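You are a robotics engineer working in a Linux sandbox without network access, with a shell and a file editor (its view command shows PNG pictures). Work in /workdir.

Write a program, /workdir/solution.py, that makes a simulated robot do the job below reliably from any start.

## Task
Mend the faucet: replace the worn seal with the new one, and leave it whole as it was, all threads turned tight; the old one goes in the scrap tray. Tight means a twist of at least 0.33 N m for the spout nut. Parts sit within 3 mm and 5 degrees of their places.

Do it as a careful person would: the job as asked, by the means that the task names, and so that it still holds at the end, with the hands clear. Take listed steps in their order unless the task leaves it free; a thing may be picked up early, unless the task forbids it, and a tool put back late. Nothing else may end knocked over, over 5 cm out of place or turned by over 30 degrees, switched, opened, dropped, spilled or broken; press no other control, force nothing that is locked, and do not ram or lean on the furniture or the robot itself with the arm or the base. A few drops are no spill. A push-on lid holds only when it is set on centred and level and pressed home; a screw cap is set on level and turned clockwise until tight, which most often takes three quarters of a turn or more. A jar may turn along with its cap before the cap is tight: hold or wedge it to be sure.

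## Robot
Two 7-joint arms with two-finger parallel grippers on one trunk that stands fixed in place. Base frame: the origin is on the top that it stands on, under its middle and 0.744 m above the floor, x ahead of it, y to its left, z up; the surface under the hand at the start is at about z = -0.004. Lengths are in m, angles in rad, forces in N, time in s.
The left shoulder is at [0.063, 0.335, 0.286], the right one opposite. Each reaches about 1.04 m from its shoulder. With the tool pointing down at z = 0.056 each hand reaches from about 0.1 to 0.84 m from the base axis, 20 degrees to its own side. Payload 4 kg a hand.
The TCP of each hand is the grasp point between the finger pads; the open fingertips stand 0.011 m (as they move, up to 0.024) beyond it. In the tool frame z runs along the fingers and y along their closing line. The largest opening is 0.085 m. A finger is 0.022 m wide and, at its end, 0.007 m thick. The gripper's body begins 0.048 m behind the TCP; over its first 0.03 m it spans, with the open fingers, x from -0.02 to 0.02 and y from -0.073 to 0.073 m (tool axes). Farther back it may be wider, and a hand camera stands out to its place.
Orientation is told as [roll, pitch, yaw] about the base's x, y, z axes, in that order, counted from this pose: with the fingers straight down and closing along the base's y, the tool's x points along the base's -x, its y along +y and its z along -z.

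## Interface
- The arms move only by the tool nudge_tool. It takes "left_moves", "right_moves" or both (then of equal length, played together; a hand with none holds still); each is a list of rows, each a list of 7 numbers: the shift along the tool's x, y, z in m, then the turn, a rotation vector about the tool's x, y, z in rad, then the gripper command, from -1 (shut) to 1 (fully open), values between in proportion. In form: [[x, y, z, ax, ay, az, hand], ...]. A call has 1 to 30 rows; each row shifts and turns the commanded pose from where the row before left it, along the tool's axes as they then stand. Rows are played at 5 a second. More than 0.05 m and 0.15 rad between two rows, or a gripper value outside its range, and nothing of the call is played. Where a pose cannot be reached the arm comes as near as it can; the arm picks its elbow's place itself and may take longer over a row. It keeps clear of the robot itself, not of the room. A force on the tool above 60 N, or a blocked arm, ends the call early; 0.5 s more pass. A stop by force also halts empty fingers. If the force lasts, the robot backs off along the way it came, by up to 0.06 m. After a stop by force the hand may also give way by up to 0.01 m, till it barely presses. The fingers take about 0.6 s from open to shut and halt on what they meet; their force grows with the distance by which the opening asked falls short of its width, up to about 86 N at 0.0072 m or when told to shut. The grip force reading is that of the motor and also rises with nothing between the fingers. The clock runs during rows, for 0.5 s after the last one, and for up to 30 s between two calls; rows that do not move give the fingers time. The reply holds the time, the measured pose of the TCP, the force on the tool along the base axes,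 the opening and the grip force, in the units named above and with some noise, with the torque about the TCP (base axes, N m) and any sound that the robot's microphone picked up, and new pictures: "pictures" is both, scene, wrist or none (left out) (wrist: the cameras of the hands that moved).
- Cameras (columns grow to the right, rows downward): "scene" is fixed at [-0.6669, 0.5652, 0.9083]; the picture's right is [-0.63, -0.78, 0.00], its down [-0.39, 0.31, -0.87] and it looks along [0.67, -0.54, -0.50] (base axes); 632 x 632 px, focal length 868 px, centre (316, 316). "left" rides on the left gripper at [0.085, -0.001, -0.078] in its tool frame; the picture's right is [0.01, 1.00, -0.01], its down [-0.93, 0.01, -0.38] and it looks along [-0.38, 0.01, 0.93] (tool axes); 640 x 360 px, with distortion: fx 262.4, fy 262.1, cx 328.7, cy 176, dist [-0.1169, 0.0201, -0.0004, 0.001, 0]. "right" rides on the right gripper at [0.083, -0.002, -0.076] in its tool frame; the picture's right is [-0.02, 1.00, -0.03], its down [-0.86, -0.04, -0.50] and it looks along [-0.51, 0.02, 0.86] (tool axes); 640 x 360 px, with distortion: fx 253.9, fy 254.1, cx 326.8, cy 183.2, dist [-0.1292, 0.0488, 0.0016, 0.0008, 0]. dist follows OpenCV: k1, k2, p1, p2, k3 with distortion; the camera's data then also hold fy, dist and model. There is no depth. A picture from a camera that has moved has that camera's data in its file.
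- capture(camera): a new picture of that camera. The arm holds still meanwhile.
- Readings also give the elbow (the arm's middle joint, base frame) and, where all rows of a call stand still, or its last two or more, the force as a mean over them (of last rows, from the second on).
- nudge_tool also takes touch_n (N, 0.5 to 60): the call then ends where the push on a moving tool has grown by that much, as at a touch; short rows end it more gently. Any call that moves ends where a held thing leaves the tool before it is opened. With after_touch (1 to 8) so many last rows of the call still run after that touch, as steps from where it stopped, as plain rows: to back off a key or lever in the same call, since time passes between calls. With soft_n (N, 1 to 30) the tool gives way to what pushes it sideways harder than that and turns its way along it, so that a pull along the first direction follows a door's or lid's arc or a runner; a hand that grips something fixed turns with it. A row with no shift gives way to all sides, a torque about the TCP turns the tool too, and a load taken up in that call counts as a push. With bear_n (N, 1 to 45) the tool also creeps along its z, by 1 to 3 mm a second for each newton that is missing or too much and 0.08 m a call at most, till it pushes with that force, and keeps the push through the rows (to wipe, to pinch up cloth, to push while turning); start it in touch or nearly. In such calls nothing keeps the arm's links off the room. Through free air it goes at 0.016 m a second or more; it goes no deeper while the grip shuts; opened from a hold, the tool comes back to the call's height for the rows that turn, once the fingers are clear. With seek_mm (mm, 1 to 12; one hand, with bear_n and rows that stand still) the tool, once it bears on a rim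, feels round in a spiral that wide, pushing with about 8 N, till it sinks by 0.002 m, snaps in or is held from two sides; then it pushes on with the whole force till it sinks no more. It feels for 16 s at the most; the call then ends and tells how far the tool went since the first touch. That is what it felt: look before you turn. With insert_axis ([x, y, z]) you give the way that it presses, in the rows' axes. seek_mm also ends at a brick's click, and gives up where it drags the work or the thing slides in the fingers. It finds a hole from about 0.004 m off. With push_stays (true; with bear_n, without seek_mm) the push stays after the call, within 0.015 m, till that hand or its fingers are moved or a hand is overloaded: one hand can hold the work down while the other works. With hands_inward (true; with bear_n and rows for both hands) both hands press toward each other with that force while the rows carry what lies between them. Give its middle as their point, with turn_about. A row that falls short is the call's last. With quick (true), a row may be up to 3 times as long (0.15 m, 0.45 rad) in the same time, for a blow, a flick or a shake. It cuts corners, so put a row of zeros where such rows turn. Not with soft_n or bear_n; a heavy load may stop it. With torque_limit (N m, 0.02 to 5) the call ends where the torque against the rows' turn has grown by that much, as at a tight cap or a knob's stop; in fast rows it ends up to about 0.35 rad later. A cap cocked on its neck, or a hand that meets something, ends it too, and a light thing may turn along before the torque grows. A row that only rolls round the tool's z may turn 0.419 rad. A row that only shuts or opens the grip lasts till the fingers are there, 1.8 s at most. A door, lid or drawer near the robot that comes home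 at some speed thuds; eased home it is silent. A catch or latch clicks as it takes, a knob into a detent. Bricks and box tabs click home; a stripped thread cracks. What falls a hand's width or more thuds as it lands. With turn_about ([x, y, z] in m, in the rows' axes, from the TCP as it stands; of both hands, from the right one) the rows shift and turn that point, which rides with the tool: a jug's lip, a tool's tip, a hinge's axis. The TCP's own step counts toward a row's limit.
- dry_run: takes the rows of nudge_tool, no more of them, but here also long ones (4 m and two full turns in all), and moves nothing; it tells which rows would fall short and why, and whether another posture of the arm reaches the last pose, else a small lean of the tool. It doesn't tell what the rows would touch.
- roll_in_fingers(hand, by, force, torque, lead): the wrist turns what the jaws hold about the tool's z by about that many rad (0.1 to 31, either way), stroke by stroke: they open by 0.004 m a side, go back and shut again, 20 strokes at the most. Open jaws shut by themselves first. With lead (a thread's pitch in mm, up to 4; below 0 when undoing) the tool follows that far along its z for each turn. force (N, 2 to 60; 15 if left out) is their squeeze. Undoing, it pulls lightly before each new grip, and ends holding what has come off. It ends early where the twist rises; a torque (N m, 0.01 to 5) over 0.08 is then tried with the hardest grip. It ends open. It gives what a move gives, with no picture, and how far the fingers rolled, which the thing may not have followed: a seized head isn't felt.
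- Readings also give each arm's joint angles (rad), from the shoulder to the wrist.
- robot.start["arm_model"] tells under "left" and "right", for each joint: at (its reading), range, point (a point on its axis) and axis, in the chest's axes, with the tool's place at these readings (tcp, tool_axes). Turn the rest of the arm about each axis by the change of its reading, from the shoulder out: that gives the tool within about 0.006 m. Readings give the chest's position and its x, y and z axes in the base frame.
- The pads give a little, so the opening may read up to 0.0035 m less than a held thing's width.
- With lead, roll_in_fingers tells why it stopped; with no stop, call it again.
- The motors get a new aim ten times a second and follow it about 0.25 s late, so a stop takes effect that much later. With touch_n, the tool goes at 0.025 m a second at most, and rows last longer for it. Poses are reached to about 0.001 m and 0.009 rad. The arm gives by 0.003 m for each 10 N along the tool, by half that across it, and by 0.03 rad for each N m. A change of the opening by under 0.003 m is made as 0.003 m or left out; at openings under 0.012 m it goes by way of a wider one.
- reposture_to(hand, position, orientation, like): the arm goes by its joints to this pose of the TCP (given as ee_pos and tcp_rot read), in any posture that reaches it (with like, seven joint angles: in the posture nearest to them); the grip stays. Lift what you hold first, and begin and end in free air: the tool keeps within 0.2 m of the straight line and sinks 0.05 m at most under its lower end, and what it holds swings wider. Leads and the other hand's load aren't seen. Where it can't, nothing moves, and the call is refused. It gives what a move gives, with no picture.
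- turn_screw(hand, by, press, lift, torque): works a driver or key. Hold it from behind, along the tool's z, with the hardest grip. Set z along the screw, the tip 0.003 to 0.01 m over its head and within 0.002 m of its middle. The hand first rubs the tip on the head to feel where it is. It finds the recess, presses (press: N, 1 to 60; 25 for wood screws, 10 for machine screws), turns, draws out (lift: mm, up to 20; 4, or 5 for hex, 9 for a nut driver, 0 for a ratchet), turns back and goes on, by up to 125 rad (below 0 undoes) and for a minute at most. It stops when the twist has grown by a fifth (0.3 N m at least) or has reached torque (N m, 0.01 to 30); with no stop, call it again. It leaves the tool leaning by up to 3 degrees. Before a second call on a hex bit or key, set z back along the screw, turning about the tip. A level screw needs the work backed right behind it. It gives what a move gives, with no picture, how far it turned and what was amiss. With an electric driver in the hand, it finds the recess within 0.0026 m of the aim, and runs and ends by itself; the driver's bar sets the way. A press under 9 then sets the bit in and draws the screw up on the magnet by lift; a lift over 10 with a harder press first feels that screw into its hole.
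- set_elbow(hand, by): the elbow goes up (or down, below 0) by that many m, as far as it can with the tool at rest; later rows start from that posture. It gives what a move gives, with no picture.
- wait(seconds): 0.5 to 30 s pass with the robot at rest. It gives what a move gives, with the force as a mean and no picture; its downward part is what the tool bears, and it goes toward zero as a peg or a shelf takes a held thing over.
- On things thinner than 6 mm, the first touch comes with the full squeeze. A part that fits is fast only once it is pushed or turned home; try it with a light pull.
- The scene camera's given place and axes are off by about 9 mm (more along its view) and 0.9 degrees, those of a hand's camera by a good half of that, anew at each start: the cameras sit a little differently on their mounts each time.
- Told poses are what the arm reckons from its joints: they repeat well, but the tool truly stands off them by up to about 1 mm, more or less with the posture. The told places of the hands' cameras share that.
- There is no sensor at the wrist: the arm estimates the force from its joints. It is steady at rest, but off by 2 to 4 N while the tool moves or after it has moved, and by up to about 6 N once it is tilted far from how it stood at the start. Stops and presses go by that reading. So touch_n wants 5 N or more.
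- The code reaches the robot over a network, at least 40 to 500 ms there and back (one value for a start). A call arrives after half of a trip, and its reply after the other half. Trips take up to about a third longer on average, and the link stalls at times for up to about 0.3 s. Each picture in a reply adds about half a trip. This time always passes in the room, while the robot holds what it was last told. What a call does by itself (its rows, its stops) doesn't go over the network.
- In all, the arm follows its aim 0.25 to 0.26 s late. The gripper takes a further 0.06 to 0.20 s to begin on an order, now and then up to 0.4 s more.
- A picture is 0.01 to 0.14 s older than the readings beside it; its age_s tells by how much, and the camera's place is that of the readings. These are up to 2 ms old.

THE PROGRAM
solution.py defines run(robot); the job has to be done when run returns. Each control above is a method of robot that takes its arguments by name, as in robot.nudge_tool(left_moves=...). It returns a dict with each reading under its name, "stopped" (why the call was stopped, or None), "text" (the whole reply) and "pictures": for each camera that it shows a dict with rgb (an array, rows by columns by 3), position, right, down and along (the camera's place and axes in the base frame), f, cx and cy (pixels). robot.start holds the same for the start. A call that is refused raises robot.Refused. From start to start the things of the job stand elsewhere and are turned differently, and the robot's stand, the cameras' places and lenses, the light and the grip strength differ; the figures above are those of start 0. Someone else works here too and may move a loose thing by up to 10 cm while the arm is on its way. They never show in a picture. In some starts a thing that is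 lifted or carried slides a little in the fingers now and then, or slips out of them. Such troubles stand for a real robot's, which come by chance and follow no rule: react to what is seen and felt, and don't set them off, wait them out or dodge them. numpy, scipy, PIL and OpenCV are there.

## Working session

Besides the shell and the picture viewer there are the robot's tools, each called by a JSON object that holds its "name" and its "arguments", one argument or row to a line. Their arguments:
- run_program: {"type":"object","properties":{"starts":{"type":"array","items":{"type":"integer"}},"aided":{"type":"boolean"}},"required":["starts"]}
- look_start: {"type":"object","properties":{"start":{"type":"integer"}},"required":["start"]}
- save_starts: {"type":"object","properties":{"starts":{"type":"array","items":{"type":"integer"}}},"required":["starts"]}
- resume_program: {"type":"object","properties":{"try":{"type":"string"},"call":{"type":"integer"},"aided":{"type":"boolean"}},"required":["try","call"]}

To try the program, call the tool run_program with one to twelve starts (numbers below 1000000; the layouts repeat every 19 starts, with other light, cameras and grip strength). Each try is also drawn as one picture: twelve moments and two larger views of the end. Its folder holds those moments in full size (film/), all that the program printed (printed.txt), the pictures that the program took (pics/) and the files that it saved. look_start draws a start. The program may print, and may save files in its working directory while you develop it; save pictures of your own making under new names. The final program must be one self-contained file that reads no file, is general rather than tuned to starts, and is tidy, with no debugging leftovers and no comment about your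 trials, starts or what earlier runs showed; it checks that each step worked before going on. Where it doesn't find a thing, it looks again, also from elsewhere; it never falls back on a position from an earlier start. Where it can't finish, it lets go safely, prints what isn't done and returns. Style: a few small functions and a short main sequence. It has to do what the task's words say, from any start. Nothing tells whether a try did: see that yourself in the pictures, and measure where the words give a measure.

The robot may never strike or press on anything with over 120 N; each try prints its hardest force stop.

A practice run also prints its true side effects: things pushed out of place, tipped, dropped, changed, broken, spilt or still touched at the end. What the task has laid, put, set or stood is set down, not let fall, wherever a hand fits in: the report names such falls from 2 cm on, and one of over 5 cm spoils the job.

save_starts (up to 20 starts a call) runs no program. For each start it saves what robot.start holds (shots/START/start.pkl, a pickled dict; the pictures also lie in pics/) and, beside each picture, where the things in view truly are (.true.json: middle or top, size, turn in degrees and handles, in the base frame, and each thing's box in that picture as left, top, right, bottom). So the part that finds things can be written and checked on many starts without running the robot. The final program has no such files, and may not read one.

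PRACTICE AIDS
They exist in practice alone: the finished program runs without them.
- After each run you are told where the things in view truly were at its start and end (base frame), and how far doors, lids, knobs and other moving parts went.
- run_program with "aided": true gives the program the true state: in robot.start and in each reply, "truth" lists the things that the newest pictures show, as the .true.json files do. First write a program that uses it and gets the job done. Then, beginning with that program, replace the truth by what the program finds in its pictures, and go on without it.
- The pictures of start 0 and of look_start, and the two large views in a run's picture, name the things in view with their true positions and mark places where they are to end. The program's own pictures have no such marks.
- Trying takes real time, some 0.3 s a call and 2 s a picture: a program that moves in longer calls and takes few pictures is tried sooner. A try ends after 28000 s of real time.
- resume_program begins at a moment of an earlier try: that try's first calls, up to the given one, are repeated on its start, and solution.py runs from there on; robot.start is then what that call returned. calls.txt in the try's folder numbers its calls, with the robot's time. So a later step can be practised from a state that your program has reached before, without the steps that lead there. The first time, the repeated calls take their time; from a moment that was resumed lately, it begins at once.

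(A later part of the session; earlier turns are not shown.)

```bash
cd /workdir && wc -l src/*.py && cat src/p0_base.py src/p1_hand.py
```

```text
  115 src/p0_base.py
  158 src/p1_hand.py
   46 src/p2_view.py
   96 src/p3_find.py
   78 src/p4_room.py
   84 src/p5_parts.py
  803 src/p6_job.py
 1380 total
"""Mend the faucet: strip it, swap the worn seal for the new one and build it up again."""
from collections import namedtuple
from contextlib import suppress
from functools import partial

import cv2
import numpy as np
from scipy import ndimage, optimize, signal
from scipy.spatial.distance import cdist
from scipy.spatial.transform import Rotation

UP = np.array([0.0, 0.0, 1.0])
DOWN = np.diag([-1.0, 1.0, -1.0])
DEG = np.pi / 180
BENCH = np.array([0.35, -0.1, 0.0])
MEETING = np.array([0.48, 0.0, 0.38])
DOT_Z, TIPPED_DOT_Z = 0.1985, 0.0281
RED = 0.5
CELL = 0.01
HIGH = 0.37
OVER_STEM = 0.2
LEAD = 0.0015 / (2 * np.pi)
TIGHT = 0.33
YAWS = np.arange(0, 360, 10) * DEG
UPPER_ARM, FOREARM, WRIST = 0.42, 0.314, 0.31
JOINTS_FROM = np.array([-2.6, -0.15, -3, 0.35, -2.8, 0.15, -2.85])
JOINTS_TO = np.array([2.6, 2.1, 3, 2.45, 2.8, 2.0, 2.85])
HAND_BALLS = np.array([[0, 0.055, -0.05, 0.022], [0, -0.055, -0.05, 0.022], [0, 0.035, -0.08, 0.035], [0, -0.035, -0.08, 0.035],
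                       [0, 0.04, -0.005, 0.014], [0, -0.04, -0.005, 0.014], [-0.04, 0, -0.08, 0.025], [0.08, 0, -0.085, 0.03],
                       [0.056, 0.025, -0.165, 0.027], [0.056, -0.025, -0.165, 0.027], *([0, 0, -z, 0.05] for z in (0.14, 0.2, 0.26, 0.31))])

# seat: the height of the part's underside on the faucet; force: the grip that it needs, 0 for rubber;
# hold: the middle of its underside in the tool's axes; rims: the radii of the edges of its top; blues: the range of its blue tint;
# pitch, turn: of the hand against the part; length: how far its rod stands out; lean: how that tips it on the bench.
Part = namedtuple('Part', 'name seat height width force hold rims blues pitch turn length lean', defaults=((-3, 3), 0, 0, 0, 0))
LEVER = Part('faucet lever', 0.175, 0.0235, 0.0317, 90, (0, 0, 0.0265), (0.004, 0.0122), length=0.08, lean=27 * DEG)
DOME = Part('trim dome', 0.154, 0.018, 0.0495, 90, (0, 0, 0.024), (0.0133, 0.0168), (-0.3, 0.3))
NUT = Part('spout nut', 0.139, 0.014, 0.048, 42, (0, 0, 0.0247), (0.0182, 0.0241), (-3, -0.3))
RING = Part('slip ring', 0.13, 0.009, 0.0524, 40, (0, 0, 0.0235), (0.0187, 0.0264), (-0.3, 0.2))
SPOUT = Part('spout', 0.074, 0.056, 0.019, 200, (0.068, 0, 0.051), (0.0187, 0.025), length=0.16, lean=11 * DEG)
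WORN_SEAL = Part('worn seal', 0.064, 0.01, 0.054, 0, (0.0098, 0, 0.0222), (0.0187, 0.0268), (-0.6, 0.2), -39 * DEG)
NEW_SEAL = WORN_SEAL._replace(name='new seal', blues=(0.12, 3))
SLAB = (0.07, 0.08, 0.055)

# Straight stretches, counted out and up from the lever's red dot: their two ends and their radius.
TUBE = (0.045, -0.0895), (0.12, -0.0585), 0.0092
HANDLE = (0.028, 0.0015), (0.078, 0.014), 0.007
TIPPED_HANDLE = (0.0256, -0.0114), (0.0759, -0.0229), 0.007

# The parts that can fall over. spans: places on the part (out, up) with half its extent there (out, across, up), in mm;
# lies: the ways in which it comes to rest, as rise, lean, roll and the hub's width; by_rod: the part when it is held by its rod.
Shape = namedtuple('Shape', 'spans lies by_rod')
SHAPES = {LEVER: Shape([(0, 12, 11, 11, 12), (0, 12, -11, 11, 12), (26, 23, 0, 7, 4), (50, 29, 0, 7, 4), (77, 35.5, 0, 7, 4)],
                       [(0.007, 27, 0, 0.0317), (0.016, 6, 90, 0.0245), (0.016, 6, -90, 0.0245), (0.026, -11, 180, 0.0317)],
                       LEVER._replace(width=0.0165, hold=(0.055, 0, 0.04), lean=20 * DEG)),
          SPOUT: Shape([(0, 28, 18, 18, 28), (0, 28, -18, 18, 28), (45, 34, 0, 9, 10), (82, 49, 0, 9, 10), (120, 64, 0, 9, 10), (162, 37, 10, 0, 0)],
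                       [(0.005, 11, 0, 0.05), (0.025, 5, 90, 0.056), (0.025, 5, -90, 0.056), (0.058, -7, 180, 0.05)], SPOUT)}


class Trouble(Exception):
    """A step that could not be done."""


class Astray(Trouble):
    """A part is not where it should be."""


class OutOfReach(Trouble):
    """An arm cannot get to a pose from the posture that it is in."""


# ---------------------------------------------------------------- geometry

def heading(angle):
    return np.array([np.cos(angle), np.sin(angle), 0.0])


def bearing(v):
    return np.arctan2(v[..., 1], v[..., 0])


def wrap(angle):
    return (angle + np.pi) % (2 * np.pi) - np.pi


def at_height(p, z):
    return np.array([p[0], p[1], z])


def apart(a, b):
    """The level distance between places."""
    return np.linalg.norm((a - b)[..., :2], axis=-1)


def attitude(yaw, pitch=0.0, roll=0.0):
    """Tool axes. The hand camera faces along yaw; a negative pitch lowers it."""
    return Rotation.from_euler('xyz', [roll, pitch, yaw]).as_matrix() @ DOWN


def angles(R):
    """Yaw, pitch and roll of the tool axes R."""
    return Rotation.from_matrix(R @ DOWN).as_euler('xyz')[::-1]


def turned(R, turn):
    return R @ Rotation.from_rotvec(turn).as_matrix()


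def turn_between(R, S):
    return Rotation.from_matrix(R.T @ S).as_rotvec()


def fingertip(gap):
    """How far the fingertips stand beyond the TCP at this opening."""
    return 0.011 + 0.05715 * (np.sqrt(1 - (gap / 0.1143 - 0.094) ** 2) - 0.759)


# ---------------------------------------------------------------- arms

class Hand:
    """One arm: its readings, its commanded pose (p, R) and its moves."""

    def __init__(self, robot, name, readings):
        self.robot, self.name, self.readings = robot, name, readings
        self.side = 1 if name == 'left' else -1
        self.shoulder = np.array([0.06, 0.33 * self.side, 0.286])
        self.aside = np.array([0.36, 0.48 * self.side, 0.45]), attitude(-self.side * 90 * DEG, 10 * DEG)
        self.opening = 0.085
        self.mount = np.zeros(6)
        self.strength = self.bench = self.load = None
        self.heard = ''
        self.p, self.R = self.measured()

    def read(self, key):
        return np.array(self.readings[f'{self.name}_{key}'])

    def measured(self):
        return self.read('ee_pos'), attitude(*self.read('tcp_rot')[::-1])

    def note(self, reply):
        self.readings.update(reply)
        self.heard = reply.get('heard') or self.heard

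    def look(self):
        return View(self, self.robot.capture(camera=self.name)['pictures'][self.name])

    def joints(self, p, R):
        """The joint angles that give a pose with the elbow straight up."""
        mirror = np.diag([1, -self.side, 1])
        wrist = (p - WRIST * R[:, 2] - self.shoulder) @ mirror
        bend = np.arccos(np.clip(((wrist ** 2).sum(-1) - UPPER_ARM ** 2 - FOREARM ** 2) / (2 * UPPER_ARM * FOREARM), -1, 1))
        lean = np.arctan2(apart(wrist, 0), wrist[..., 2]) - np.arctan2(np.sin(bend), UPPER_ARM / FOREARM + np.cos(bend))
        rest = mirror @ R.T @ mirror @ Rotation.from_euler('yz', np.transpose([lean + bend, bearing(wrist)])).as_matrix()
        return np.transpose([bearing(wrist), lean, 0 * lean, bend, -bearing(rest[..., 2, :]), np.arccos(rest[..., 2, 2]), bearing(rest[..., 2])])

    def ease(self, p, R):
        """How far a pose keeps the joints from their ends and the wrist from the other arm, in rad; below 0 it is out of reach."""
        q = self.joints(p, R)
        from_other_arm = apart(p - WRIST * R[:, 2], self.shoulder * [1, -1, 1])
        return np.minimum(np.minimum(q - JOINTS_FROM, JOINTS_TO - q).min(-1), 5 * (from_other_arm - 0.16))

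    def route(self, p, R, height):
        """Poses up to a height, round the arm's base and down to a pose; the hand winds the way that its last joint can go."""
        def coordinates(p, R):
            wrist = p - WRIST * R[:, 2] - self.shoulder
            return np.array([np.hypot(*wrist[:2]), bearing(wrist), p[2], *angles(R)])

        def pose(u):
            R = attitude(*u[3:])
            return at_height(self.shoulder + u[0] * heading(u[1]) + WRIST * R[:, 2], u[2]), R

        a, b = coordinates(self.p, self.R), coordinates(p, R)
        b[3] = a[3] + wrap(b[3] - a[3])
        corners = np.array([a, *([min(u[0], 0.59), u[1], max(u[2], height), u[3], 0, 0] for u in (a, b) if height), b])
        way = np.concatenate(np.linspace(corners[:-1], corners[1:], 9, axis=1))
        twist = np.unwrap([self.read('joint angles')[6], *(self.joints(*pose(u))[6] for u in way)])[-1]
        corners[len(corners) // 2:, 3] += self.side * (twist - wrap(twist))
        poses = []
        for a, b in zip(corners, corners[1:]):
            length = 8 * np.linalg.norm(np.diff([pose(u)[0] for u in np.linspace(a, b, 9)], axis=0), axis=1).max()
            count = 1 + int(max(length / 0.04, np.abs(b[3:] - a[3:]).sum() / 0.145))
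            poses += [pose(u) for u in np.linspace(a, b, count + 1)[1:]] + [pose(b)]
        return poses

    def straight(self, p, step):
        count = 1 + int(np.linalg.norm(p - self.p) / step)
        return [(q, self.R) for q in np.linspace(self.p, p, count + 1)[1:]]

    def play(self, poses, **options):
        """Goes through closely spaced poses; gives the reason if the robot stopped early."""
        for first in range(0, len(poses), 30):
            rows = []
            for p, R in poses[first:first + 30]:
                row = np.round([*(self.R.T @ (p - self.p)), *turn_between(self.R, R), self.opening / 0.0425 - 1], 4)
                self.p, self.R = self.p + self.R @ row[:3], turned(self.R, row[3:6])
                rows.append(row.tolist())
            self.note(self.robot.nudge_tool(**{self.name + '_moves': rows}, **options))
            stop = self.readings['stopped'] or next((key for key in self.readings if 'out of reach' in key), None)
            if stop:
                p, R = self.measured()
                self.p, self.R = (at_height(self.p, p[2]), self.R) if "row's line" in stop else (p, R)
                return stop
        return None

    def fly(self, poses, **options):
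        """A move through free air, after which the measured pose corrects the commanded one."""
        if stop := self.play(poses, **options):
            raise (Astray if 'left the tool' in stop else OutOfReach if 'out of reach' in stop else Trouble)(stop)
        p, R = self.measured()
        self.p, self.R = self.p + 0.3 * (p - self.p), turned(self.R, 0.1 * turn_between(self.R, R))

    def follow_route(self, p, R, height, warily):
        poses = self.route(p, R, height)
        free = max(k for k, (q, _) in enumerate(poses, 1) if q[2] > 0.3 or not warily)
        self.fly(poses[:free])
        if poses[free:]:
            self.fly(poses[free:], touch_n=14)

    def travel(self, p, R, height=HIGH, warily=False):
        """Goes to a pose; an arm that falls short on the way, or whose wrist is folded backwards, is unwound first."""
        with suppress(OutOfReach):
            if not height or self.read('joint angles')[5] > 0.12:
                return self.follow_route(p, R, height, warily)
        with suppress(OutOfReach):
            self.line(at_height(self.p, HIGH), 0.03)
        self.swing_aside()
        self.follow_route(p, R, HIGH, warily)

    def line(self, p, step=0.015, **options):
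        self.fly(self.straight(p, step), **options)

    def sink(self, z, force=7, step=0.003, slack=0.025):
        """Goes down towards a height until the push has grown by that force; gives how far over it the hand came to rest."""
        for extra in 0, 1, 3, 5, 7:  # the arm's own friction can pass for a touch
            stop = self.play(self.straight(at_height(self.p, z), step), touch_n=force + extra)
            short = self.measured()[0][2] - z
            if short < slack:
                break
        if not stop and short > 0.0015:
            self.play([(self.p + short * UP, self.R)])
        return short

    def helix(self, angle, p):
        """Poses that turn clockwise about the fingers on the way to a place."""
        shares = np.linspace(0, 1, 2 + int(abs(angle) / 0.4))[1:]
        return [(self.p + share * (p - self.p), turned(self.R, share * angle * UP)) for share in shares]

    def jaws(self, opening):
        self.opening = float(np.clip(opening, 0, 0.085))
        if self.play([(self.p, self.R)] * 3):
            self.play([(self.p, self.R)] * 3)
        return self.read('finger_gap')

    def swing(self, p, R):
        """Goes by the joints to a pose high up, into the posture that all routes start from; tells whether there was a way."""
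        try:
            self.note(self.robot.reposture_to(hand=self.name, position=p.tolist(), orientation=angles(R)[::-1].tolist(),
                                              like=self.joints(p, R).tolist()))
        except self.robot.Refused:
            return False
        self.p, self.R = self.measured()
        return True

    def swing_aside(self):
        if not self.swing(*self.aside):
            self.follow_route(*self.aside, HIGH, False)

    def park(self):
        """Takes the hand and the elbow out of the other arm's way."""
        self.travel(*self.aside)
        if self.side * self.read('elbow')[1] < 0.29:
            self.swing(*self.aside)
```

```bash
cd /workdir && cat src/p6_job.py
```

```text
# ---------------------------------------------------------------- getting to know the site

class Site:
    """What is known of the bench and the faucet, and which hand does what."""

    def __init__(self, robot):
        readings = dict(robot.start)
        self.hand, self.helper = self.hands = [Hand(robot, name, readings) for name in ('right', 'left')]
        self.views = [View(hand, robot.start['pictures'][hand.name]) for hand in self.hands]
        self.places = {}  # of the parts that lie about, by name: the place and the yaws at which it can be taken
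        self.yaws = {}  # of the hand for each part on the faucet
        self.searched, self.tried = [], []  # places round which, and at which, a missing part has been looked for
        self.strokes = 0  # through which the nut stayed on its thread
        self.skew = 0  # by which the lever turns as it is pressed on
        self.room = self.foot = self.facing = self.scale = None

    def on_axis(self, height):
        return self.foot + self.scale * height * UP

    def in_slab(self, points):
        return (np.abs((points - self.foot) @ attitude(self.facing)) < SLAB).all(-1)

    def note_place(self, part, place, yaw=0.0):
        self.places[part.name] = place, [yaw] if part.length else YAWS
        self.room.posts[part.name] = [place, place + 0.65 * part.length * heading(yaw)], 0.03

    def note_spout(self):
        """Notes that the spout stands out from the faucet."""
        self.room.posts[SPOUT.name] = [self.foot + out * heading(self.yaws[SPOUT]) + 0.12 * UP for out in (0.06, 0.11, 0.15)], 0.035

    def untried(self, part, places):
        """Tells for each place whether a missing part may be there."""
        others = [self.foot, *self.tried, *(place for name, (place, _) in self.places.items() if name != part.name)]
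        return np.all([apart(places, other) > 0.012 for other in others], axis=0)

    def end_search(self):
        self.searched, self.tried = [], []

    def margin(self, hand, p, R, ignoring=()):
        """How far a hand keeps from things and from its joints' ends at one or many places."""
        ease = np.minimum(hand.ease(p, R), hand.ease(p + 0.14 * UP, R))
        gap = (self.room.gaps(p[..., None, :] + HAND_BALLS[:, :3] @ R.T, ignoring) - HAND_BALLS[:, 3]).min(-1)
        return np.minimum(gap, np.where(ease > 0, 0.15 * ease, ease - 1)) + 0.005 * ease

    def roomiest(self, hand, poses, ignoring=()):
        return max(poses, key=lambda pose: self.margin(hand, *pose, ignoring))

    def access(self, hand, part, places, yaws):
        """The margin of the best grasp of a part at one or many places."""
        return np.max([self.margin(hand, *grasp(part, places, yaw, part.lean), [part.name]) for yaw in yaws], axis=0)

    def free_spot(self, hand, part, later=()):
        """A bare place near the faucet, and the yaws there, at which a hand can lay a part and later hands can take it."""
        spots = self.room.cells[self.room.bare > 0.04, 0] + self.foot[2] * UP
        if not len(spots):
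            raise Trouble('no bare place was found on the bench')
        choices, scores = YAWS[:, None] if part.length else [YAWS], []
        for yaws in choices:
            margins = [self.room.bare_round(spots + out * heading(yaws[0])) - 0.04 for out in np.arange(0, part.length + 0.01, 0.04)]
            margins += [self.access(*use, spots, yaws) for use in [(hand, part), *later]]
            scores.append(np.min(margins, axis=0).clip(max=0.035) - 0.04 * apart(spots, self.foot))
        choice, spot = peak(np.array(scores))
        return spots[spot], choices[choice]

    def make_way(self, hand):
        """Sends the other hand aside."""
        for other in self.hands:
            if other is not hand and apart(other.p, other.aside[0]) > 0.01:
                other.park()


def grasp(part, place, yaw, lean=0.0):
    """The hand's pose when it holds a part that rests at a place, level or tipped."""
    R = attitude(yaw + part.turn, part.pitch + lean)
    return place + np.sin(lean) * part.width / 2 * UP - R @ part.hold, R


def descend(site, hand, poses, height, ignoring=()):
    """Comes down to a height over the roomiest of some poses and gives its place. An empty or cramped hand feels its way."""
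    p, R = site.roomiest(hand, poses, ignoring)
    hand.travel(p + height * UP, R, warily=not hand.load or site.margin(hand, p + height * UP, R, ignoring) < 0.012)
    return p


def survey(site):
    """Pictures of the bench from both hands, and a try of how hard they grip."""
    for hand in site.hands:
        hand.jaws(0)
        hand.strength = np.clip(hand.read('finger_force'), 35, 90)
        hand.jaws(0.02)
        hand.swing_aside()
        site.views.append(hand.look())
    for hand in site.hands:
        for x, y, z in (0.55, 0.22, 0.42), (0.24, 0.12, 0.45):
            hand.travel(np.array([x, y * hand.side, z]), attitude(-hand.side * 90 * DEG), None)
            site.views.append(hand.look())
        hand.travel(*hand.aside, None)
        hand.bench = bench_colour([view for view in site.views if view.hand is hand])


def look_round(hand, place):
    """Pictures of the bench round a place, from high up and from all sides."""
    views = []
    for yaw in bearing(place - hand.shoulder) + np.linspace(-135, 135, 4) * DEG:
        out = place - 0.08 * heading(yaw) - hand.shoulder
        p = hand.shoulder + np.clip(apart(out, 0), 0.33, 0.5) * heading(np.clip(bearing(out), -1.2, 1.2))
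        hand.travel(at_height(p, HIGH), attitude(yaw + bearing(p - hand.shoulder) - bearing(place - hand.shoulder)))
        views.append(hand.look())
    return views


def circle(site, hand, dot):
    """Close pictures of the faucet's top from all round."""
    site.make_way(hand)
    stances = [(0, (0.05, -0.07, 0.09)), (25, (0, 0.05, 0.14)), (-25, (0.03, 0, 0.1)),
               (0, (0.03, 0.08, 0.08)), (25, (0, 0, 0.09)), (0, (0.01, 0, 0.06))]
    views = []
    for k, turn in enumerate(np.linspace(-130, 130, 6) * DEG):
        for pitch, offset in stances[k:] + stances[:k]:
            R = attitude(bearing(hand.shoulder - dot) - hand.side * turn, pitch * DEG)
            if hand.ease(dot - R @ offset, R) > 0.05:
                hand.travel(dot - R @ offset, R, None if views else HIGH)
                views.append(hand.look())
                break
    return views


def find_faucet(site):
    """Finds the red dot on the faucet's axis and the ways that lever and spout point; the hand on the spout's side helps."""
    for dot in dot_candidates(site.views):
        dot, _ = calibrate(site.views, dot, 0.03)
        close = circle(site, site.helper, dot) + circle(site, site.hand, dot)
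        site.views += close
        dot, agreeing = calibrate(site.views, dot, 0.02)
        if sum(view in agreeing for view in close) > len(close) / 2:
            site.facing, spout = rod_bearing(site.views, dot, HANDLE), rod_bearing(site.views, dot, TUBE)
            site.yaws = {LEVER: site.facing, SPOUT: spout}
            site.helper, site.hand = sorted(site.hands, key=lambda hand: abs(wrap(bearing(hand.shoulder - dot) - spout)))
            return dot
    raise Trouble('the faucet was not found')


def map_bench(site, dot):
    """Finds the new seal and maps what stands on the bench."""
    site.make_way(site.hand)
    site.views += look_round(site.hand, next(blue_rings(site.views)))
    seal, foot = at_height(next(blue_rings(site.views)), 0), at_height(dot, 0)
    site.foot = foot
    site.room = room = Room(site.views, site.in_slab)
    lever, spout = heading(site.facing), heading(site.yaws[SPOUT])
    for out in 0, 0.04 * lever, 0.06 * spout, 0.12 * spout:
        room.clear_above(foot + out + 0.045 * UP, 0.075)
    room.posts['arms'] = [at_height(hand.shoulder, 0.6) for hand in site.hands], 0.07
    room.posts['column'] = [foot + 0.17 * UP], 0.035
    room.posts[LEVER.name] = [foot + 0.06 * lever + 0.19 * UP], 0.03
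    site.note_spout()
    room.clear_above(seal - CELL * UP, 0.04)
    site.note_place(NEW_SEAL, seal)


def feel_bench(site, dot):
    """Feels the bench's height, which with the dot's height tells the faucet's size."""
    hand = site.hand
    site.make_way(hand)
    spot, yaws = site.free_spot(hand, RING)
    descend(site, hand, [grasp(RING, spot, yaw) for yaw in yaws], 0.035)
    site.foot[2] = min(hand.sink(0, force, 0.002, 0.04) for force in (7, 9)) - fingertip(hand.read('finger_gap'))
    site.scale = (dot[2] - site.foot[2]) / DOT_Z
    site.places[NEW_SEAL.name][0][2] = site.foot[2]
    if abs(site.foot[2]) > 0.02:
        raise Trouble('the bench was not felt where it was seen')


# ---------------------------------------------------------------- looking for parts

def likeness(site, view, part, grid, step):
    """How much each point of a grid on the bench looks like the place under a part's top."""
    if part is LEVER:
        top = grid + site.scale * TIPPED_DOT_Z * UP
        glare = cv2.erode((np.nan_to_num(view.sample(top)).min(-1) - 160) / 60, disc(0.006 / step)).clip(0, 1)  # it pales the dot
        return (3 + 24 * glare) * dot_likeness(view, top, step).clip(0)
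    return ring_likeness(view.sample(grid + site.scale * part.height * UP), step, site.scale * np.array(part.rims), part.blues)


def spot_of(site, part):
    """The place on the bench under the middle of a part's top."""
    place, yaws = site.places[part.name]
    return place + site.scale * part.height * np.sin(part.lean) * heading(yaws[0])


def sight(site, view, part):
    """Tells whether a close picture shows a part where it should lie, and notes its exact place."""
    spot, yaw = spot_of(site, part), site.places[part.name][1][0]
    grid = level_grid(spot, 0.05, 0.0005)
    score = likeness(site, view, part, grid, 0.0005) * (apart(grid, spot) < 0.02)
    best = peak(blur(score, 2))
    if score[best] < 0.43 or apart(grid[best], spot) > 0.016:
        return False
    if part is LEVER:
        yaw = rod_bearing([view], grid[best] + site.scale * TIPPED_DOT_Z * UP, TIPPED_HANDLE)
    site.note_place(part, grid[best] - site.scale * part.height * np.sin(part.lean) * heading(yaw), yaw)
    return True


def look_again(site, hand, place):
    """A picture with the hand at a place, from another side than the last one."""
    descend(site, hand, [(place, attitude(angles(hand.R)[0] + turn)) for turn in YAWS[9:28]], 0)
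    return hand.look()


def lying(part, lie):
    """Where a fallen part's underside is, from the bench under its hub, and its axes."""
    axes = attitude(0, lie[1] * DEG, lie[2] * DEG) @ DOWN
    return at_height(-axes[:, 2] * part.height / 2, lie[0]), axes


def fallen_pose(site, views, part, centre, reach, upright=False):
    """How well the pictures show the lever or the spout within reach of a place, and its place, yaw and lie."""
    fits, spans, grid = [], np.array(SHAPES[part].spans) / 1000, level_grid(centre, 0.1 + 0.6 * reach, 0.002)
    for lie in SHAPES[part].lies[:1 if upright else None]:
        origin, axes = lying(part, lie)
        middles, halves = origin + spans[:, :2] @ axes.T[::2], spans[:, 2:] @ axes.T * [1, 1, 0]
        for yaw, places, scores in outline_fits(views, grid, site.scale * middles, site.scale * halves):
            scores *= site.untried(part, places) * ~site.in_slab(places) * (1 - (apart(places, centre) / reach) ** 2)
            fits.append((scores.max(), places[scores.argmax()], yaw, lie))
    return max(fits, key=lambda fit: fit[0])


def look_over(site, place):
    """Pictures round a place from the free hand that is best placed for it."""
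    hand = min((hand for hand in site.hands if not hand.load), key=lambda hand: abs(apart(hand.shoulder, place) - 0.42))
    site.make_way(hand)
    site.room.carve(views := look_round(hand, place))
    return views


def likeliest_top(site, views, part):
    """The place on the bench or the slab over which most pictures show a part's top, and whether they show it clearly."""
    grid = level_grid(at_height(BENCH, site.foot[2]), 0.66, 0.0015)
    grid[site.in_slab(grid), 2] += site.scale * SLAB[2]
    votes = np.array([cv2.dilate(likeness(site, view, part, grid, 0.0015).clip(0, 1), disc(2)) ** 2 for view in views])
    votes = blur((votes.sum(0) - 0.8 * votes.max(0)) * site.untried(part, grid), 1)
    return grid[peak(votes)], votes.max() > 0.55


def search(site, part):
    """Looks round, farther afield each time; gives the likeliest place of a missing part."""
    lost_at, count = (site.searched or site.places.get(part.name, [site.foot]))[0], len(site.searched)
    site.searched.append(centre := lost_at + 0.14 * np.sqrt(count % 7) * heading(2.4 * count))
    views = look_over(site, centre)
    place, clear = likeliest_top(site, views, part)
    return place if clear or not part.length else fallen_pose(site, views, part, centre, 0.45)[1]


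def find_fallen(site, part):
    """The place, yaw and lie of the lever or the spout: the first that is clearly seen, else the best of several looks."""
    fits = []
    for _ in range(7):
        views = look_over(site, near := search(site, part))
        dot, upright = likeliest_top(site, views, part) if part is LEVER else (None, False)
        score, *pose = fallen_pose(site, views, part, dot if upright else near, 0.04, upright)
        if score > (0.15 if upright else 0.25):
            site.end_search()
            return pose
        site.tried.append(pose[0])
        fits.append((score, pose))
    score, pose = max(fits, key=lambda fit: fit[0])
    if score < 0.12:
        raise Trouble(f'the {part.name} was not found')
    return pose


# ---------------------------------------------------------------- taking parts

def straddle(site, hand, part, p, spare=0.02):
    """Lowers the open fingers round a part; tells whether they got all the way down."""
    hand.jaws(site.scale * part.width + spare)
    hand.line(at_height(p, min(hand.p[2], p[2] + 0.03)))
    return hand.sink(p[2], 10, 0.004, 0.003) < 0.004


def check_hold(site, hand, part):
    if hand.read('finger_force') < 1.5 or part.force and abs(hand.read('finger_gap') - site.scale * part.width) > 0.004:
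        raise Astray(f'the {part.name} is not in the fingers')


def grip(site, hand, part):
    hand.jaws(site.scale * part.width - (0.0085 * part.force / hand.strength or 0.01))
    check_hold(site, hand, part)
    hand.load = part


def cradle(hand, gap, detour):
    """Sets the fingers to a gap at which a seal is held, yet slides on the column; they need a run-up for each try."""
    for _ in range(5):
        if abs(hand.jaws(gap) - gap) < 0.00055:
            return
        hand.jaws(gap + detour)
    hand.jaws(gap)


def tamp(site, hand, seal, p):
    """Pushes a seal down onto its seat with the fingertips, which also tells that it is there."""
    hand.jaws(0.83 * site.scale * seal.width)
    short = hand.sink(p[2] - 0.003, 7, 0.005, 0.018)
    hand.line(hand.p + 0.005 * UP)
    if not 0.005 < short < 0.018:
        raise Astray(f'the {seal.name} is not on its seat')
< truncated lines 311-449 >
...ve(floor + 0.02 * UP, 0.055)
            yaws = tray[1] + YAWS[np.abs(np.sin(YAWS)) > 0.75]
            p = descend(site, hand, [grasp(seal, floor + 0.02 * UP, yaw, lean * DEG) for yaw in yaws for lean in (14, 24)], 0.07)
            if (tray := find_tray([hand.look()])) and apart(tray[0], floor) < 0.015:
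                break
        tray = find_tray(look_round(hand, floor))
    else:
        raise Trouble('the scrap tray was not found')
    hand.line(p + at_height(tray[0] - floor, 0.02))
    short = hand.sink(p[2] - 0.024, slack=0.018)
    check_hold(site, hand, seal)
    if short > 0.018:
        raise Trouble('the worn seal does not go into the scrap tray')
    let_go(site, hand, seal, 0.06, 0.005)
    site.note_place(seal, floor := at_height(tray[0], floor[2]))
    if not 0.4 < np.mean(tint(hand.look().sample(level_grid(floor, 0.034, 0.002)))[..., 0] > RED) < 0.92:
        raise Astray('the worn seal is not in the scrap tray')


def slip_on(site, hand, seal):
    """Slides the new seal down the column, and eases the hold where it binds."""
    site.yaws[seal] = site.yaws[WORN_SEAL]
    p = over_faucet(site, hand, seal)
    hand.line(p + site.scale * 0.112 * UP)
    cradle(hand, 0.933 * site.scale * seal.width, -0.006)
    for _ in range(5):
        if hand.sink(p[2], 7, 0.004, 1) < 0.006:
            break
        if hand.read('finger_force') > 8:
            cradle(hand, hand.read('finger_gap') + 0.0005, -0.006)
    let_go(site, hand, seal, 0.018)
    tamp(site, hand, seal, p)


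def hub_top(site, view, bottom):
    """Where a picture shows the top of the spout's hub, whose underside should be at a place."""
    return ring_middle(view, bottom + site.scale * 0.053 * UP, 0.014, site.scale * np.array(SPOUT.rims), np.arange(-0.01, 0.0141, 0.001))


def aim_spout(site, hand, bottom, goal):
    """Sights down the bore of the spout, which may have slid in the fingers, and brings it upright with its underside at a goal."""
    view, (p, R), yaw = hand.look(), hand.measured(), site.yaws[SPOUT]
    top = hub_top(site, view, bottom)
    bottom = ring_middle(view, top - site.scale * 0.053 * UP, 0.011, [site.scale * SPOUT.rims[0]])
    upright = attitude(yaw, angles(R)[1] - (top - bottom) @ heading(yaw) / SPOUT.height)
    hand.travel(goal - upright @ R.T @ (bottom - p), upright, None)


def fit_spout(site, hand, spout):
    """Lowers the spout by sight. It would turn in the fingers before a catch is felt, so a look tells that it is on the column."""
    over_faucet(site, hand, spout)
    way = [site.on_axis(height) for height in (OVER_STEM + 0.035, OVER_STEM + 0.005, OVER_STEM, OVER_STEM - 0.01, 0.143)]
    for _ in range(4):
        for bottom, goal in zip(way, way[1:-1]):
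            aim_spout(site, hand, bottom, goal)
        check_hold(site, hand, spout)
        hold = hand.p - way[-2]
        hand.sink((way[-1] + hold)[2], 6, 0.002, 0.012)
        if hub_top(site, hand.look(), way[-1])[2] < site.on_axis(0.2)[2]:
            break
        hand.line(way[0] + hold)
    else:
        raise Trouble('the spout does not go onto the column')
    if hand.sink((site.on_axis(spout.seat - 0.002) + hold)[2], 6, slack=0.015) > 0.015:
        raise Trouble('the spout does not go down')
    let_go(site, hand, spout, 0.045)
    site.note_spout()


def lower_onto(site, hand, part, proud=0.0):
    """Lowers a held part down the faucet's axis until it rests that much over its seat; feels for the way where it catches."""
    p = over_faucet(site, hand, part)
    hand.line(p + site.scale * (OVER_STEM - part.seat) * UP)
    for attempt, allowed in enumerate((0.016, 0.021, 0.024)):
        if attempt:
            hand.play([(hand.p, hand.R)] * 3, bear_n=10, seek_mm=5)
            hand.p, hand.R = hand.measured()
        short = hand.sink(p[2] + proud - 0.012, slack=1)
        check_hold(site, hand, part)
        if 0.002 < short < allowed:
            return
    rise_clear(site, hand)
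    lay_aside(site, hand, part)
    raise Astray(f'the {part.name} did not come to rest on its seat')


def put_on(site, hand, part):
    lower_onto(site, hand, part)
    let_go(site, hand, part, 0.045)


def press_on(site, hand, part):
    """Sets a push fit on and presses it home with the fingertips."""
    hand.heard = ''
    put_on(site, hand, part)
    top = site.on_axis(part.seat + part.height) + fingertip(hand.jaws(sum(part.rims) - 0.007)) * UP
    hand.line(top + 0.02 * UP)
    for force in 46, 54:
        hand.sink(top[2] - 0.035, force, 0.0015, 1)
        hand.line(hand.p + 0.01 * UP)
        if 'snap' in hand.heard:
            return
    if hand.sink(top[2]) > 0.003:
        raise Astray(f'the {part.name} is not home')


def fit_lever(site, hand, lever):
    """Presses the lever on and checks that it points as it did; a further try allows for how it has turned."""
    site.yaws[lever] = site.facing - site.skew
    press_on(site, hand, lever)
    dot = site.on_axis(DOT_Z)
    site.yaws[lever] = rod_bearing(circle(site, hand, dot), dot, HANDLE)
    if abs(off := wrap(site.yaws[lever] - site.facing)) > 2.5 * DEG:
        site.skew = np.clip(site.skew + 0.7 * off, -4 * DEG, 4 * DEG) * (abs(off) < 7 * DEG)
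        raise Astray('the lever sits askew')


# ---------------------------------------------------------------- the nut

def full_stroke(site):
    """The yaws between which the hand can turn over the faucet."""
    return bearing(site.foot - site.hand.shoulder) + np.array([42, 318]) * DEG


def short_stroke(site):
    """The yaws between which the hand's camera stays away from the spout."""
    first, last = full_stroke(site)
    over = first + (site.yaws[SPOUT] + np.pi - first + 42 * DEG) % (2 * np.pi) - 42 * DEG
    return max((first, over - 65 * DEG), (over + 65 * DEG, last), key=np.diff)


def turn_nut(hand, angle):
    if stop := hand.play(hand.helix(angle, hand.p - angle * LEAD * UP)):
        raise Trouble(stop)


def new_grip(site, hand, angle, rise, force=NUT.force):
    """Lets go of the nut, which has risen that far from its seat, and takes it again with the hand turned."""
    hand.jaws(site.scale * NUT.width + 0.011)
    hand.fly(hand.helix(angle, grasp(NUT, site.on_axis(NUT.seat) + rise * UP, 0)[0]))
    grip(site, hand, NUT._replace(force=force))


def comes_along(hand):
    """Tugs lightly at what is held."""
    start, before = hand.p, hand.measured()[0]
    hand.play(hand.straight(start + 0.005 * UP, 0.003))
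    free = hand.measured()[0][2] - before[2] > 0.003
    if not free:
        hand.play([(start, hand.R)])
    return free


def unscrew(site, hand):
    """Turns the nut off its thread and counts the strokes."""
    site.yaws[NUT], last = full_stroke(site)
    stroke = last - site.yaws[NUT]
    straddle(site, hand, NUT, over_faucet(site, hand, NUT) + site.strokes * stroke * LEAD * UP, 0.012)
    grip(site, hand, NUT)
    while site.strokes < 20:
        turn_nut(hand, -stroke)
        if comes_along(hand):
            return lift_off(site, hand, NUT)
        site.strokes += 1
        new_grip(site, hand, stroke, site.strokes * stroke * LEAD)
    raise Trouble('the spout nut does not come off')


def steady_spout(site, helper):
    """The helping hand keeps the spout pointing as it did, since the nut drags it along."""
    yaw = site.yaws[SPOUT]
    crest = site.on_axis(0.1335) + site.scale * 0.119 * heading(yaw)
    slants = [attitude(yaw + np.pi, pitch * DEG, roll * DEG) for pitch in (-20, -30) for roll in (0, -15, 15)]
    p, R = site.roomiest(helper, [(crest - 0.0135 * R[:, 2], R) for R in slants], ['column', SPOUT.name])
    helper.jaws(0.06)
    helper.travel(p + 0.045 * UP, R)
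    straddle(site, helper, SPOUT, p, 0.04)
    helper.jaws(site.scale * SPOUT.width + 0.001)


def tighten(site, hand):
    """Turns the nut step by step, gripping harder if the pads slip. The twist is read only roughly, so it has to pass what is asked by far."""
    left = stroke = np.ptp(short_stroke(site))
    readings, twist, force = [], 0, NUT.force
    for enough in np.linspace(1.9, 1.2, 240) * TIGHT:
        angle = 0.25 if twist < 0.25 else 0.08
        if angle > left:
            force *= 1.4 if twist > 0.4 else 1
            new_grip(site, hand, left - stroke, 0.001, force)
            left = stroke
        turn_nut(hand, angle)
        left -= angle
        readings.append(hand.read('ft_torque')[2])
        *_, second, twist = np.sort([0, *readings[-6:]]) - np.clip(np.median(readings[:15]), -0.1, 0.3)
        if second > enough or twist > 2.7 * TIGHT:
            return
    raise Trouble('the spout nut does not get tight')


def screw_on(site, hand, nut):
    """Sets the nut on its thread, lets it settle, runs it down and tightens it."""
    site.yaws[nut], last = full_stroke(site)
    stroke = last - site.yaws[nut]
    lower_onto(site, hand, nut, 0.0095)
    for left in range(site.strokes + 1, 2, -1):
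        new_grip(site, hand, -stroke, left * stroke * LEAD)
        hand.play([(hand.p - 0.001 * UP, hand.R)])
        turn_nut(hand, stroke)
    new_grip(site, hand, site.yaws[nut] - short_stroke(site)[1], 0.002)
    steady_spout(site, site.helper)
    tighten(site, hand)
    let_go(site, hand, nut, 0.07)
    let_go(site, site.helper, SPOUT, 0.05)
    site.make_way(hand)


# ---------------------------------------------------------------- a fallen lever or spout

def meetings(giver, taker, part, lie):
    """Pairs of poses in the air, the easiest first: one hand holds a part as it lay, the other has its rod from the part's top."""
    origin, axes = lying(part, lie)
    (p, R), (q, S) = (grasp(hold, 0, 0) for hold in (giver.load, SHAPES[part].by_rod))
    turns = (attitude(yaw, pitch * DEG, -lie[2] / 2 * DEG) @ DOWN for yaw in YAWS for pitch in (0, -25, 25))
    pairs = [((MEETING + T @ p, T @ R), (MEETING + T @ (origin + axes @ q), T @ axes @ S)) for T in turns]
    pairs = [pair for pair in pairs if pair[0][1][1, 2] * giver.side < -0.4 > pair[1][1][1, 2] * taker.side]
    return sorted(pairs, key=lambda pair: -min(giver.ease(*pair[0]), taker.ease(*pair[1])))[:12]


def hand_over(site, holder, part, lie):
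    """Passes a part to the other hand; gives the hand that holds it in the end."""
    other, = (hand for hand in site.hands if hand is not holder)
    holder.park()
    other.jaws(0.05)
    for offer, (p, R) in meetings(holder, other, part, lie):
        if holder.swing(*offer) and other.swing(p - 0.1 * R[:, 2], R):
            break
    else:
        raise Trouble(f'the {part.name} cannot be turned upright')
    with suppress(Trouble):
        other.line(p, touch_n=10)
        grip(site, other, SHAPES[part].by_rod)
        holder, other = other, holder
    other.jaws(other.read('finger_gap') + 0.02)
    other.load = None
    other.line(other.p - 0.1 * other.R[:, 2])
    other.swing_aside()
    holder.swing_aside()
    return holder


def stand_up(site, hand, part):
    """Takes the lever or the spout by its hub as it has fallen and lays it upright in the open, where this hand can get at it."""
    place, yaw, lie = find_fallen(site, part)
    site.note_place(part, place, yaw)
    site.room.clear_above(place - 2 * CELL * UP, 0.07)
    arm, hub = best_hold(site, part._replace(width=lie[3]))
    site.make_way(arm)
    arm.jaws(hub.width + 0.02)
    p = hover(site, arm, hub)
    for spare in 0.02, 0.01, 0.003:
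        if straddle(site, arm, hub, p, spare):
            break
    grip(site, arm, hub._replace(hold=tuple(hub.hold + (p - arm.p) @ arm.R)))
    site.end_search()
    arm.line(arm.p + 0.04 * UP)
    if lie[2]:
        arm = hand_over(site, arm, part, lie)
    lay_aside(site, arm, arm.load, [(hand, part)])


# ---------------------------------------------------------------- the job

def rise_clear(site, hand):
    """Draws a hand that is at the faucet straight up over its top."""
    if site.scale and apart(hand.p, site.foot) < 0.1 and hand.p[2] < 0.24:
        hand.line(at_height(hand.p, 0.24), 0.02)


def recover(site, part):
    """Frees the hand that has lost or missed a part and notes where it fell; one lost over the stem most likely slid down it."""
    hand = max(site.hands, key=lambda hand: (part.name == getattr(hand.load, 'name', None), apart(hand.p, hand.aside[0])))
    if hand.load and apart(place := at_height(hand.p + hand.R @ hand.load.hold, site.foot[2]), site.foot) > 0.02:
        site.note_place(part, place)
    let_go(site, hand, part._replace(width=max(part.width, hand.read('finger_gap'))), 0.01, 0.018)
    rise_clear(site, hand)


def move(site, hand, part, put):
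    """Takes a part from where it is and puts it somewhere; if it goes astray, it is looked for and taken again."""
    missing = False
    for _ in range(12):
        taken = False
        try:
            if missing and part.length:
                stand_up(site, hand, part)
            elif missing:
                site.note_place(part, search(site, part))
            site.make_way(hand)
            if not hand.load:
                take(site, hand, part)
            taken = True
            put(site, hand, part)
            return rise_clear(site, hand)
        except Astray:
            was_held = taken or hand.load
            recover(site, part)
            missing = part.name in site.places or not was_held
    raise Trouble(f'the {part.name} has gone astray')


def give_up(site, hand):
    """Sets down what a hand holds, unless the faucet bears it, and takes the hand out of the way."""
    if hand.load:
        underside = hand.p + hand.R @ hand.load.hold
        if apart(underside, site.foot) > 0.02 or underside[2] > site.on_axis(OVER_STEM - 0.012)[2]:
            lay_aside(site, hand, hand.load)
    hand.jaws(hand.read('finger_gap') + 0.012)
    rise_clear(site, hand)
    hand.park()


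def mend(site):
    survey(site)
    dot = find_faucet(site)
    map_bench(site, dot)
    feel_bench(site, dot)
    hand, helper = site.hand, site.helper
    nearer = min(site.hands, key=lambda arm: apart(arm.shoulder, dot))  # a stretched arm is too weak for the push fits
    keep_room(site, hand, NEW_SEAL)
    move(site, nearer, LEVER, lay_aside)
    move(site, nearer, DOME, lay_aside)
    lay_out(site, hand, NEW_SEAL)
    keep_room(site, hand, NEW_SEAL)
    move(site, hand, NUT, lay_aside)
    move(site, hand, RING, lay_aside)
    move(site, helper, SPOUT, hold_aside)
    move(site, hand, WORN_SEAL, scrap)
    move(site, hand, NEW_SEAL, slip_on)
    move(site, helper, SPOUT, fit_spout)
    move(site, hand, RING, put_on)
    move(site, hand, NUT, screw_on)
    move(site, nearer, DOME, press_on)
    move(site, nearer, LEVER, fit_lever)
    nearer.park()


def run(robot):
    site = Site(robot)
    try:
        mend(site)
    except (Trouble, robot.Refused) as trouble:
        for hand in sorted(site.hands, key=lambda hand: -apart(hand.p, hand.aside[0])):
            with suppress(Trouble, robot.Refused):
                give_up(site, hand)
        print(f'The faucet is not mended: {trouble}. Parts that are off it: {", ".join(site.places) or "none"}.')
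```

```bash
cd /workdir && sed -n 305,455p src/p6_job.py
```

```text
    """Pushes a seal down onto its seat with the fingertips, which also tells that it is there."""
    hand.jaws(0.83 * site.scale * seal.width)
    short = hand.sink(p[2] - 0.003, 7, 0.005, 0.018)
    hand.line(hand.p + 0.005 * UP)
    if not 0.005 < short < 0.018:
        raise Astray(f'the {seal.name} is not on its seat')


def over_faucet(site, hand, part):
    """Brings the hand over the faucet's stem; gives its place when the part is on its seat."""
    if part not in site.yaws:
        poses = [grasp(part, site.on_axis(part.seat), yaw) for yaw in YAWS]
        site.yaws[part] = angles(site.roomiest(hand, poses, ['column', SPOUT.name, NEW_SEAL.name])[1])[0]
    hand.travel(*grasp(part, site.on_axis(OVER_STEM + 0.035), site.yaws[part]))
    return grasp(part, site.on_axis(part.seat), site.yaws[part])[0]


def lift_off(site, hand, part):
    """Draws a held part up over the stem. The robot may take a light hold for a loss, so the check comes at the top."""
    start, top = hand.p, grasp(part, site.on_axis(OVER_STEM + 0.005), 0)[0][2]
    for z, step in (start[2] + 0.024, 0.004), (top, 0.007), (top, 0.007):
        with suppress(Astray):
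            hand.line(at_height(start, z), step)
    grip(site, hand, part)


def pull_off(site, hand, part):
    """Takes a pushed-on or loose part off the faucet."""
    p = over_faucet(site, hand, part)
    if part.force:
        straddle(site, hand, part, p, 0.05 if part is SPOUT else 0.018)
        grip(site, hand, part)
    else:
        tamp(site, hand, part, p)
        straddle(site, hand, part, p, 0.01)
        pinched = hand.jaws(0.89 * site.scale * part.width)
        hand.jaws(pinched + 0.007)
        cradle(hand, pinched + 0.00075, 0.007)
        hand.load = part
    lift_off(site, hand, part)


def hover(site, hand, part):
    """Brings the open hand over a part that lies about; gives its place for the grasp."""
    place, yaws = site.places[part.name]
    if site.access(hand, part, place, yaws) > -0.04:
        with suppress(Trouble):
            return descend(site, hand, [grasp(part, place, yaw, part.lean) for yaw in yaws], 0.06, [part.name])
    raise Astray(f'the {part.name} is out of reach')


def pick_up(site, hand, part):
    """Picks a part up after a close look, from a second side if the first does not show it."""
    hand.jaws(0.085)
    site.tried.append(spot := spot_of(site, part))
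    hover(site, hand, part)
    if not sight(site, hand.look(), part):
        if not sight(site, look_again(site, hand, spot + 0.13 * UP), part):
            raise Astray(f'the {part.name} was not found')
        hover(site, hand, part)
    site.end_search()
    place, yaws = site.places[part.name]
    p, R = grasp(part, place, yaws[0] if part.length else angles(hand.R)[0], part.lean)
    hand.travel(p + 0.04 * UP, R, None)
    if not straddle(site, hand, part, p):
        raise Astray(f'the {part.name} is not between the fingers')
    grip(site, hand, part)
    hand.line(hand.p + 0.04 * UP)


def slanted(part, pitch, turn):
    """The part as it is held round its middle, with the hand at another slant."""
    depth = max(part.hold[2], 0.0232)
    return part._replace(pitch=pitch, turn=turn, lean=0, hold=(-0.66 * depth * np.sin(pitch), 0, depth))


def best_hold(site, part):
    """The free hand and the slant with which a part that lies about is best got at."""
    holds = [slanted(part, pitch * DEG, turn) for pitch in (0, -18, 18, -35, 35) for turn in ((0, np.pi) if part.length else [0])]
    uses = [(hand, hold) for hold in holds for hand in site.hands if not hand.load]
    return max(uses, key=lambda use: min(site.access(*use, *site.places[part.name]), 0.015))


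def lay_out(site, hand, part):
    """Moves a round part into the open, unless this hand can get at it."""
    (arm, hold), where = best_hold(site, part), site.places[part.name]
    if site.access(hand, part, *where) < min(0.004, site.access(arm, hold, *where)):
        move(site, arm, hold, partial(lay_aside, later=[(hand, part)]))
        site.make_way(hand)


def keep_room(site, hand, part):
    """Keeps other parts from being laid where the hand will be when it picks this one up."""
    p, R = site.roomiest(hand, [grasp(part, spot_of(site, part), yaw) for yaw in YAWS], [part.name])
    for *centre, radius in HAND_BALLS[HAND_BALLS[:, 2] > -0.1]:
        site.room.reserve(p + R @ centre, radius)


def take(site, hand, part):
    if part.name in site.places:
        if not part.length:
            lay_out(site, hand, part)
        pick_up(site, hand, part)
    elif part is NUT:
        unscrew(site, hand)
    else:
        pull_off(site, hand, part)
    site.places.pop(part.name, None)
    site.room.posts.pop(part.name, None)


# ---------------------------------------------------------------- putting parts

def let_go(site, hand, part, rise, spare=0.012):
    hand.jaws(site.scale * part.width + spare)
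    hand.load = None
    hand.line(hand.p + rise * UP)


def lay_aside(site, hand, part, later=()):
    """Sets a held part down on a bare place of the bench; it is let go only once the bench bears it."""
    for _ in range(3):
        spot, yaws = site.free_spot(hand, part, later)
        p = descend(site, hand, [grasp(part, spot, yaw, part.lean) for yaw in yaws], 0.035)
        short = hand.sink(p[2] - 0.007)
        check_hold(site, hand, part)
        if 0.002 < short < 0.021:
            let_go(site, hand, part, 0.06)
            return site.note_place(part, spot, yaws[0])
        site.room.reserve(spot, 0.04)
    raise Trouble(f'no place was found for the {part.name}')


def hold_aside(site, hand, part):
    hand.park()
    check_hold(site, hand, part)


def scrap(site, hand, seal):
    """Lays the worn seal in the tray, with the fingers opening along its length."""
    tray, floor = find_tray(site.views), site.foot
    for _ in range(4):
        if tray:
            floor = at_height(tray[0], site.foot[2] + 0.003)
            site.room.clear_above(floor + 0.02 * UP, 0.055)
            yaws = tray[1] + YAWS[np.abs(np.sin(YAWS)) > 0.75]
            p = descend(site, hand, [grasp(seal, floor + 0.02 * UP, yaw, lean * DEG) for yaw in yaws for lean in (14, 24)], 0.07)
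            if (tray := find_tray([hand.look()])) and apart(tray[0], floor) < 0.015:
                break
        tray = find_tray(look_round(hand, floor))
    else:
```

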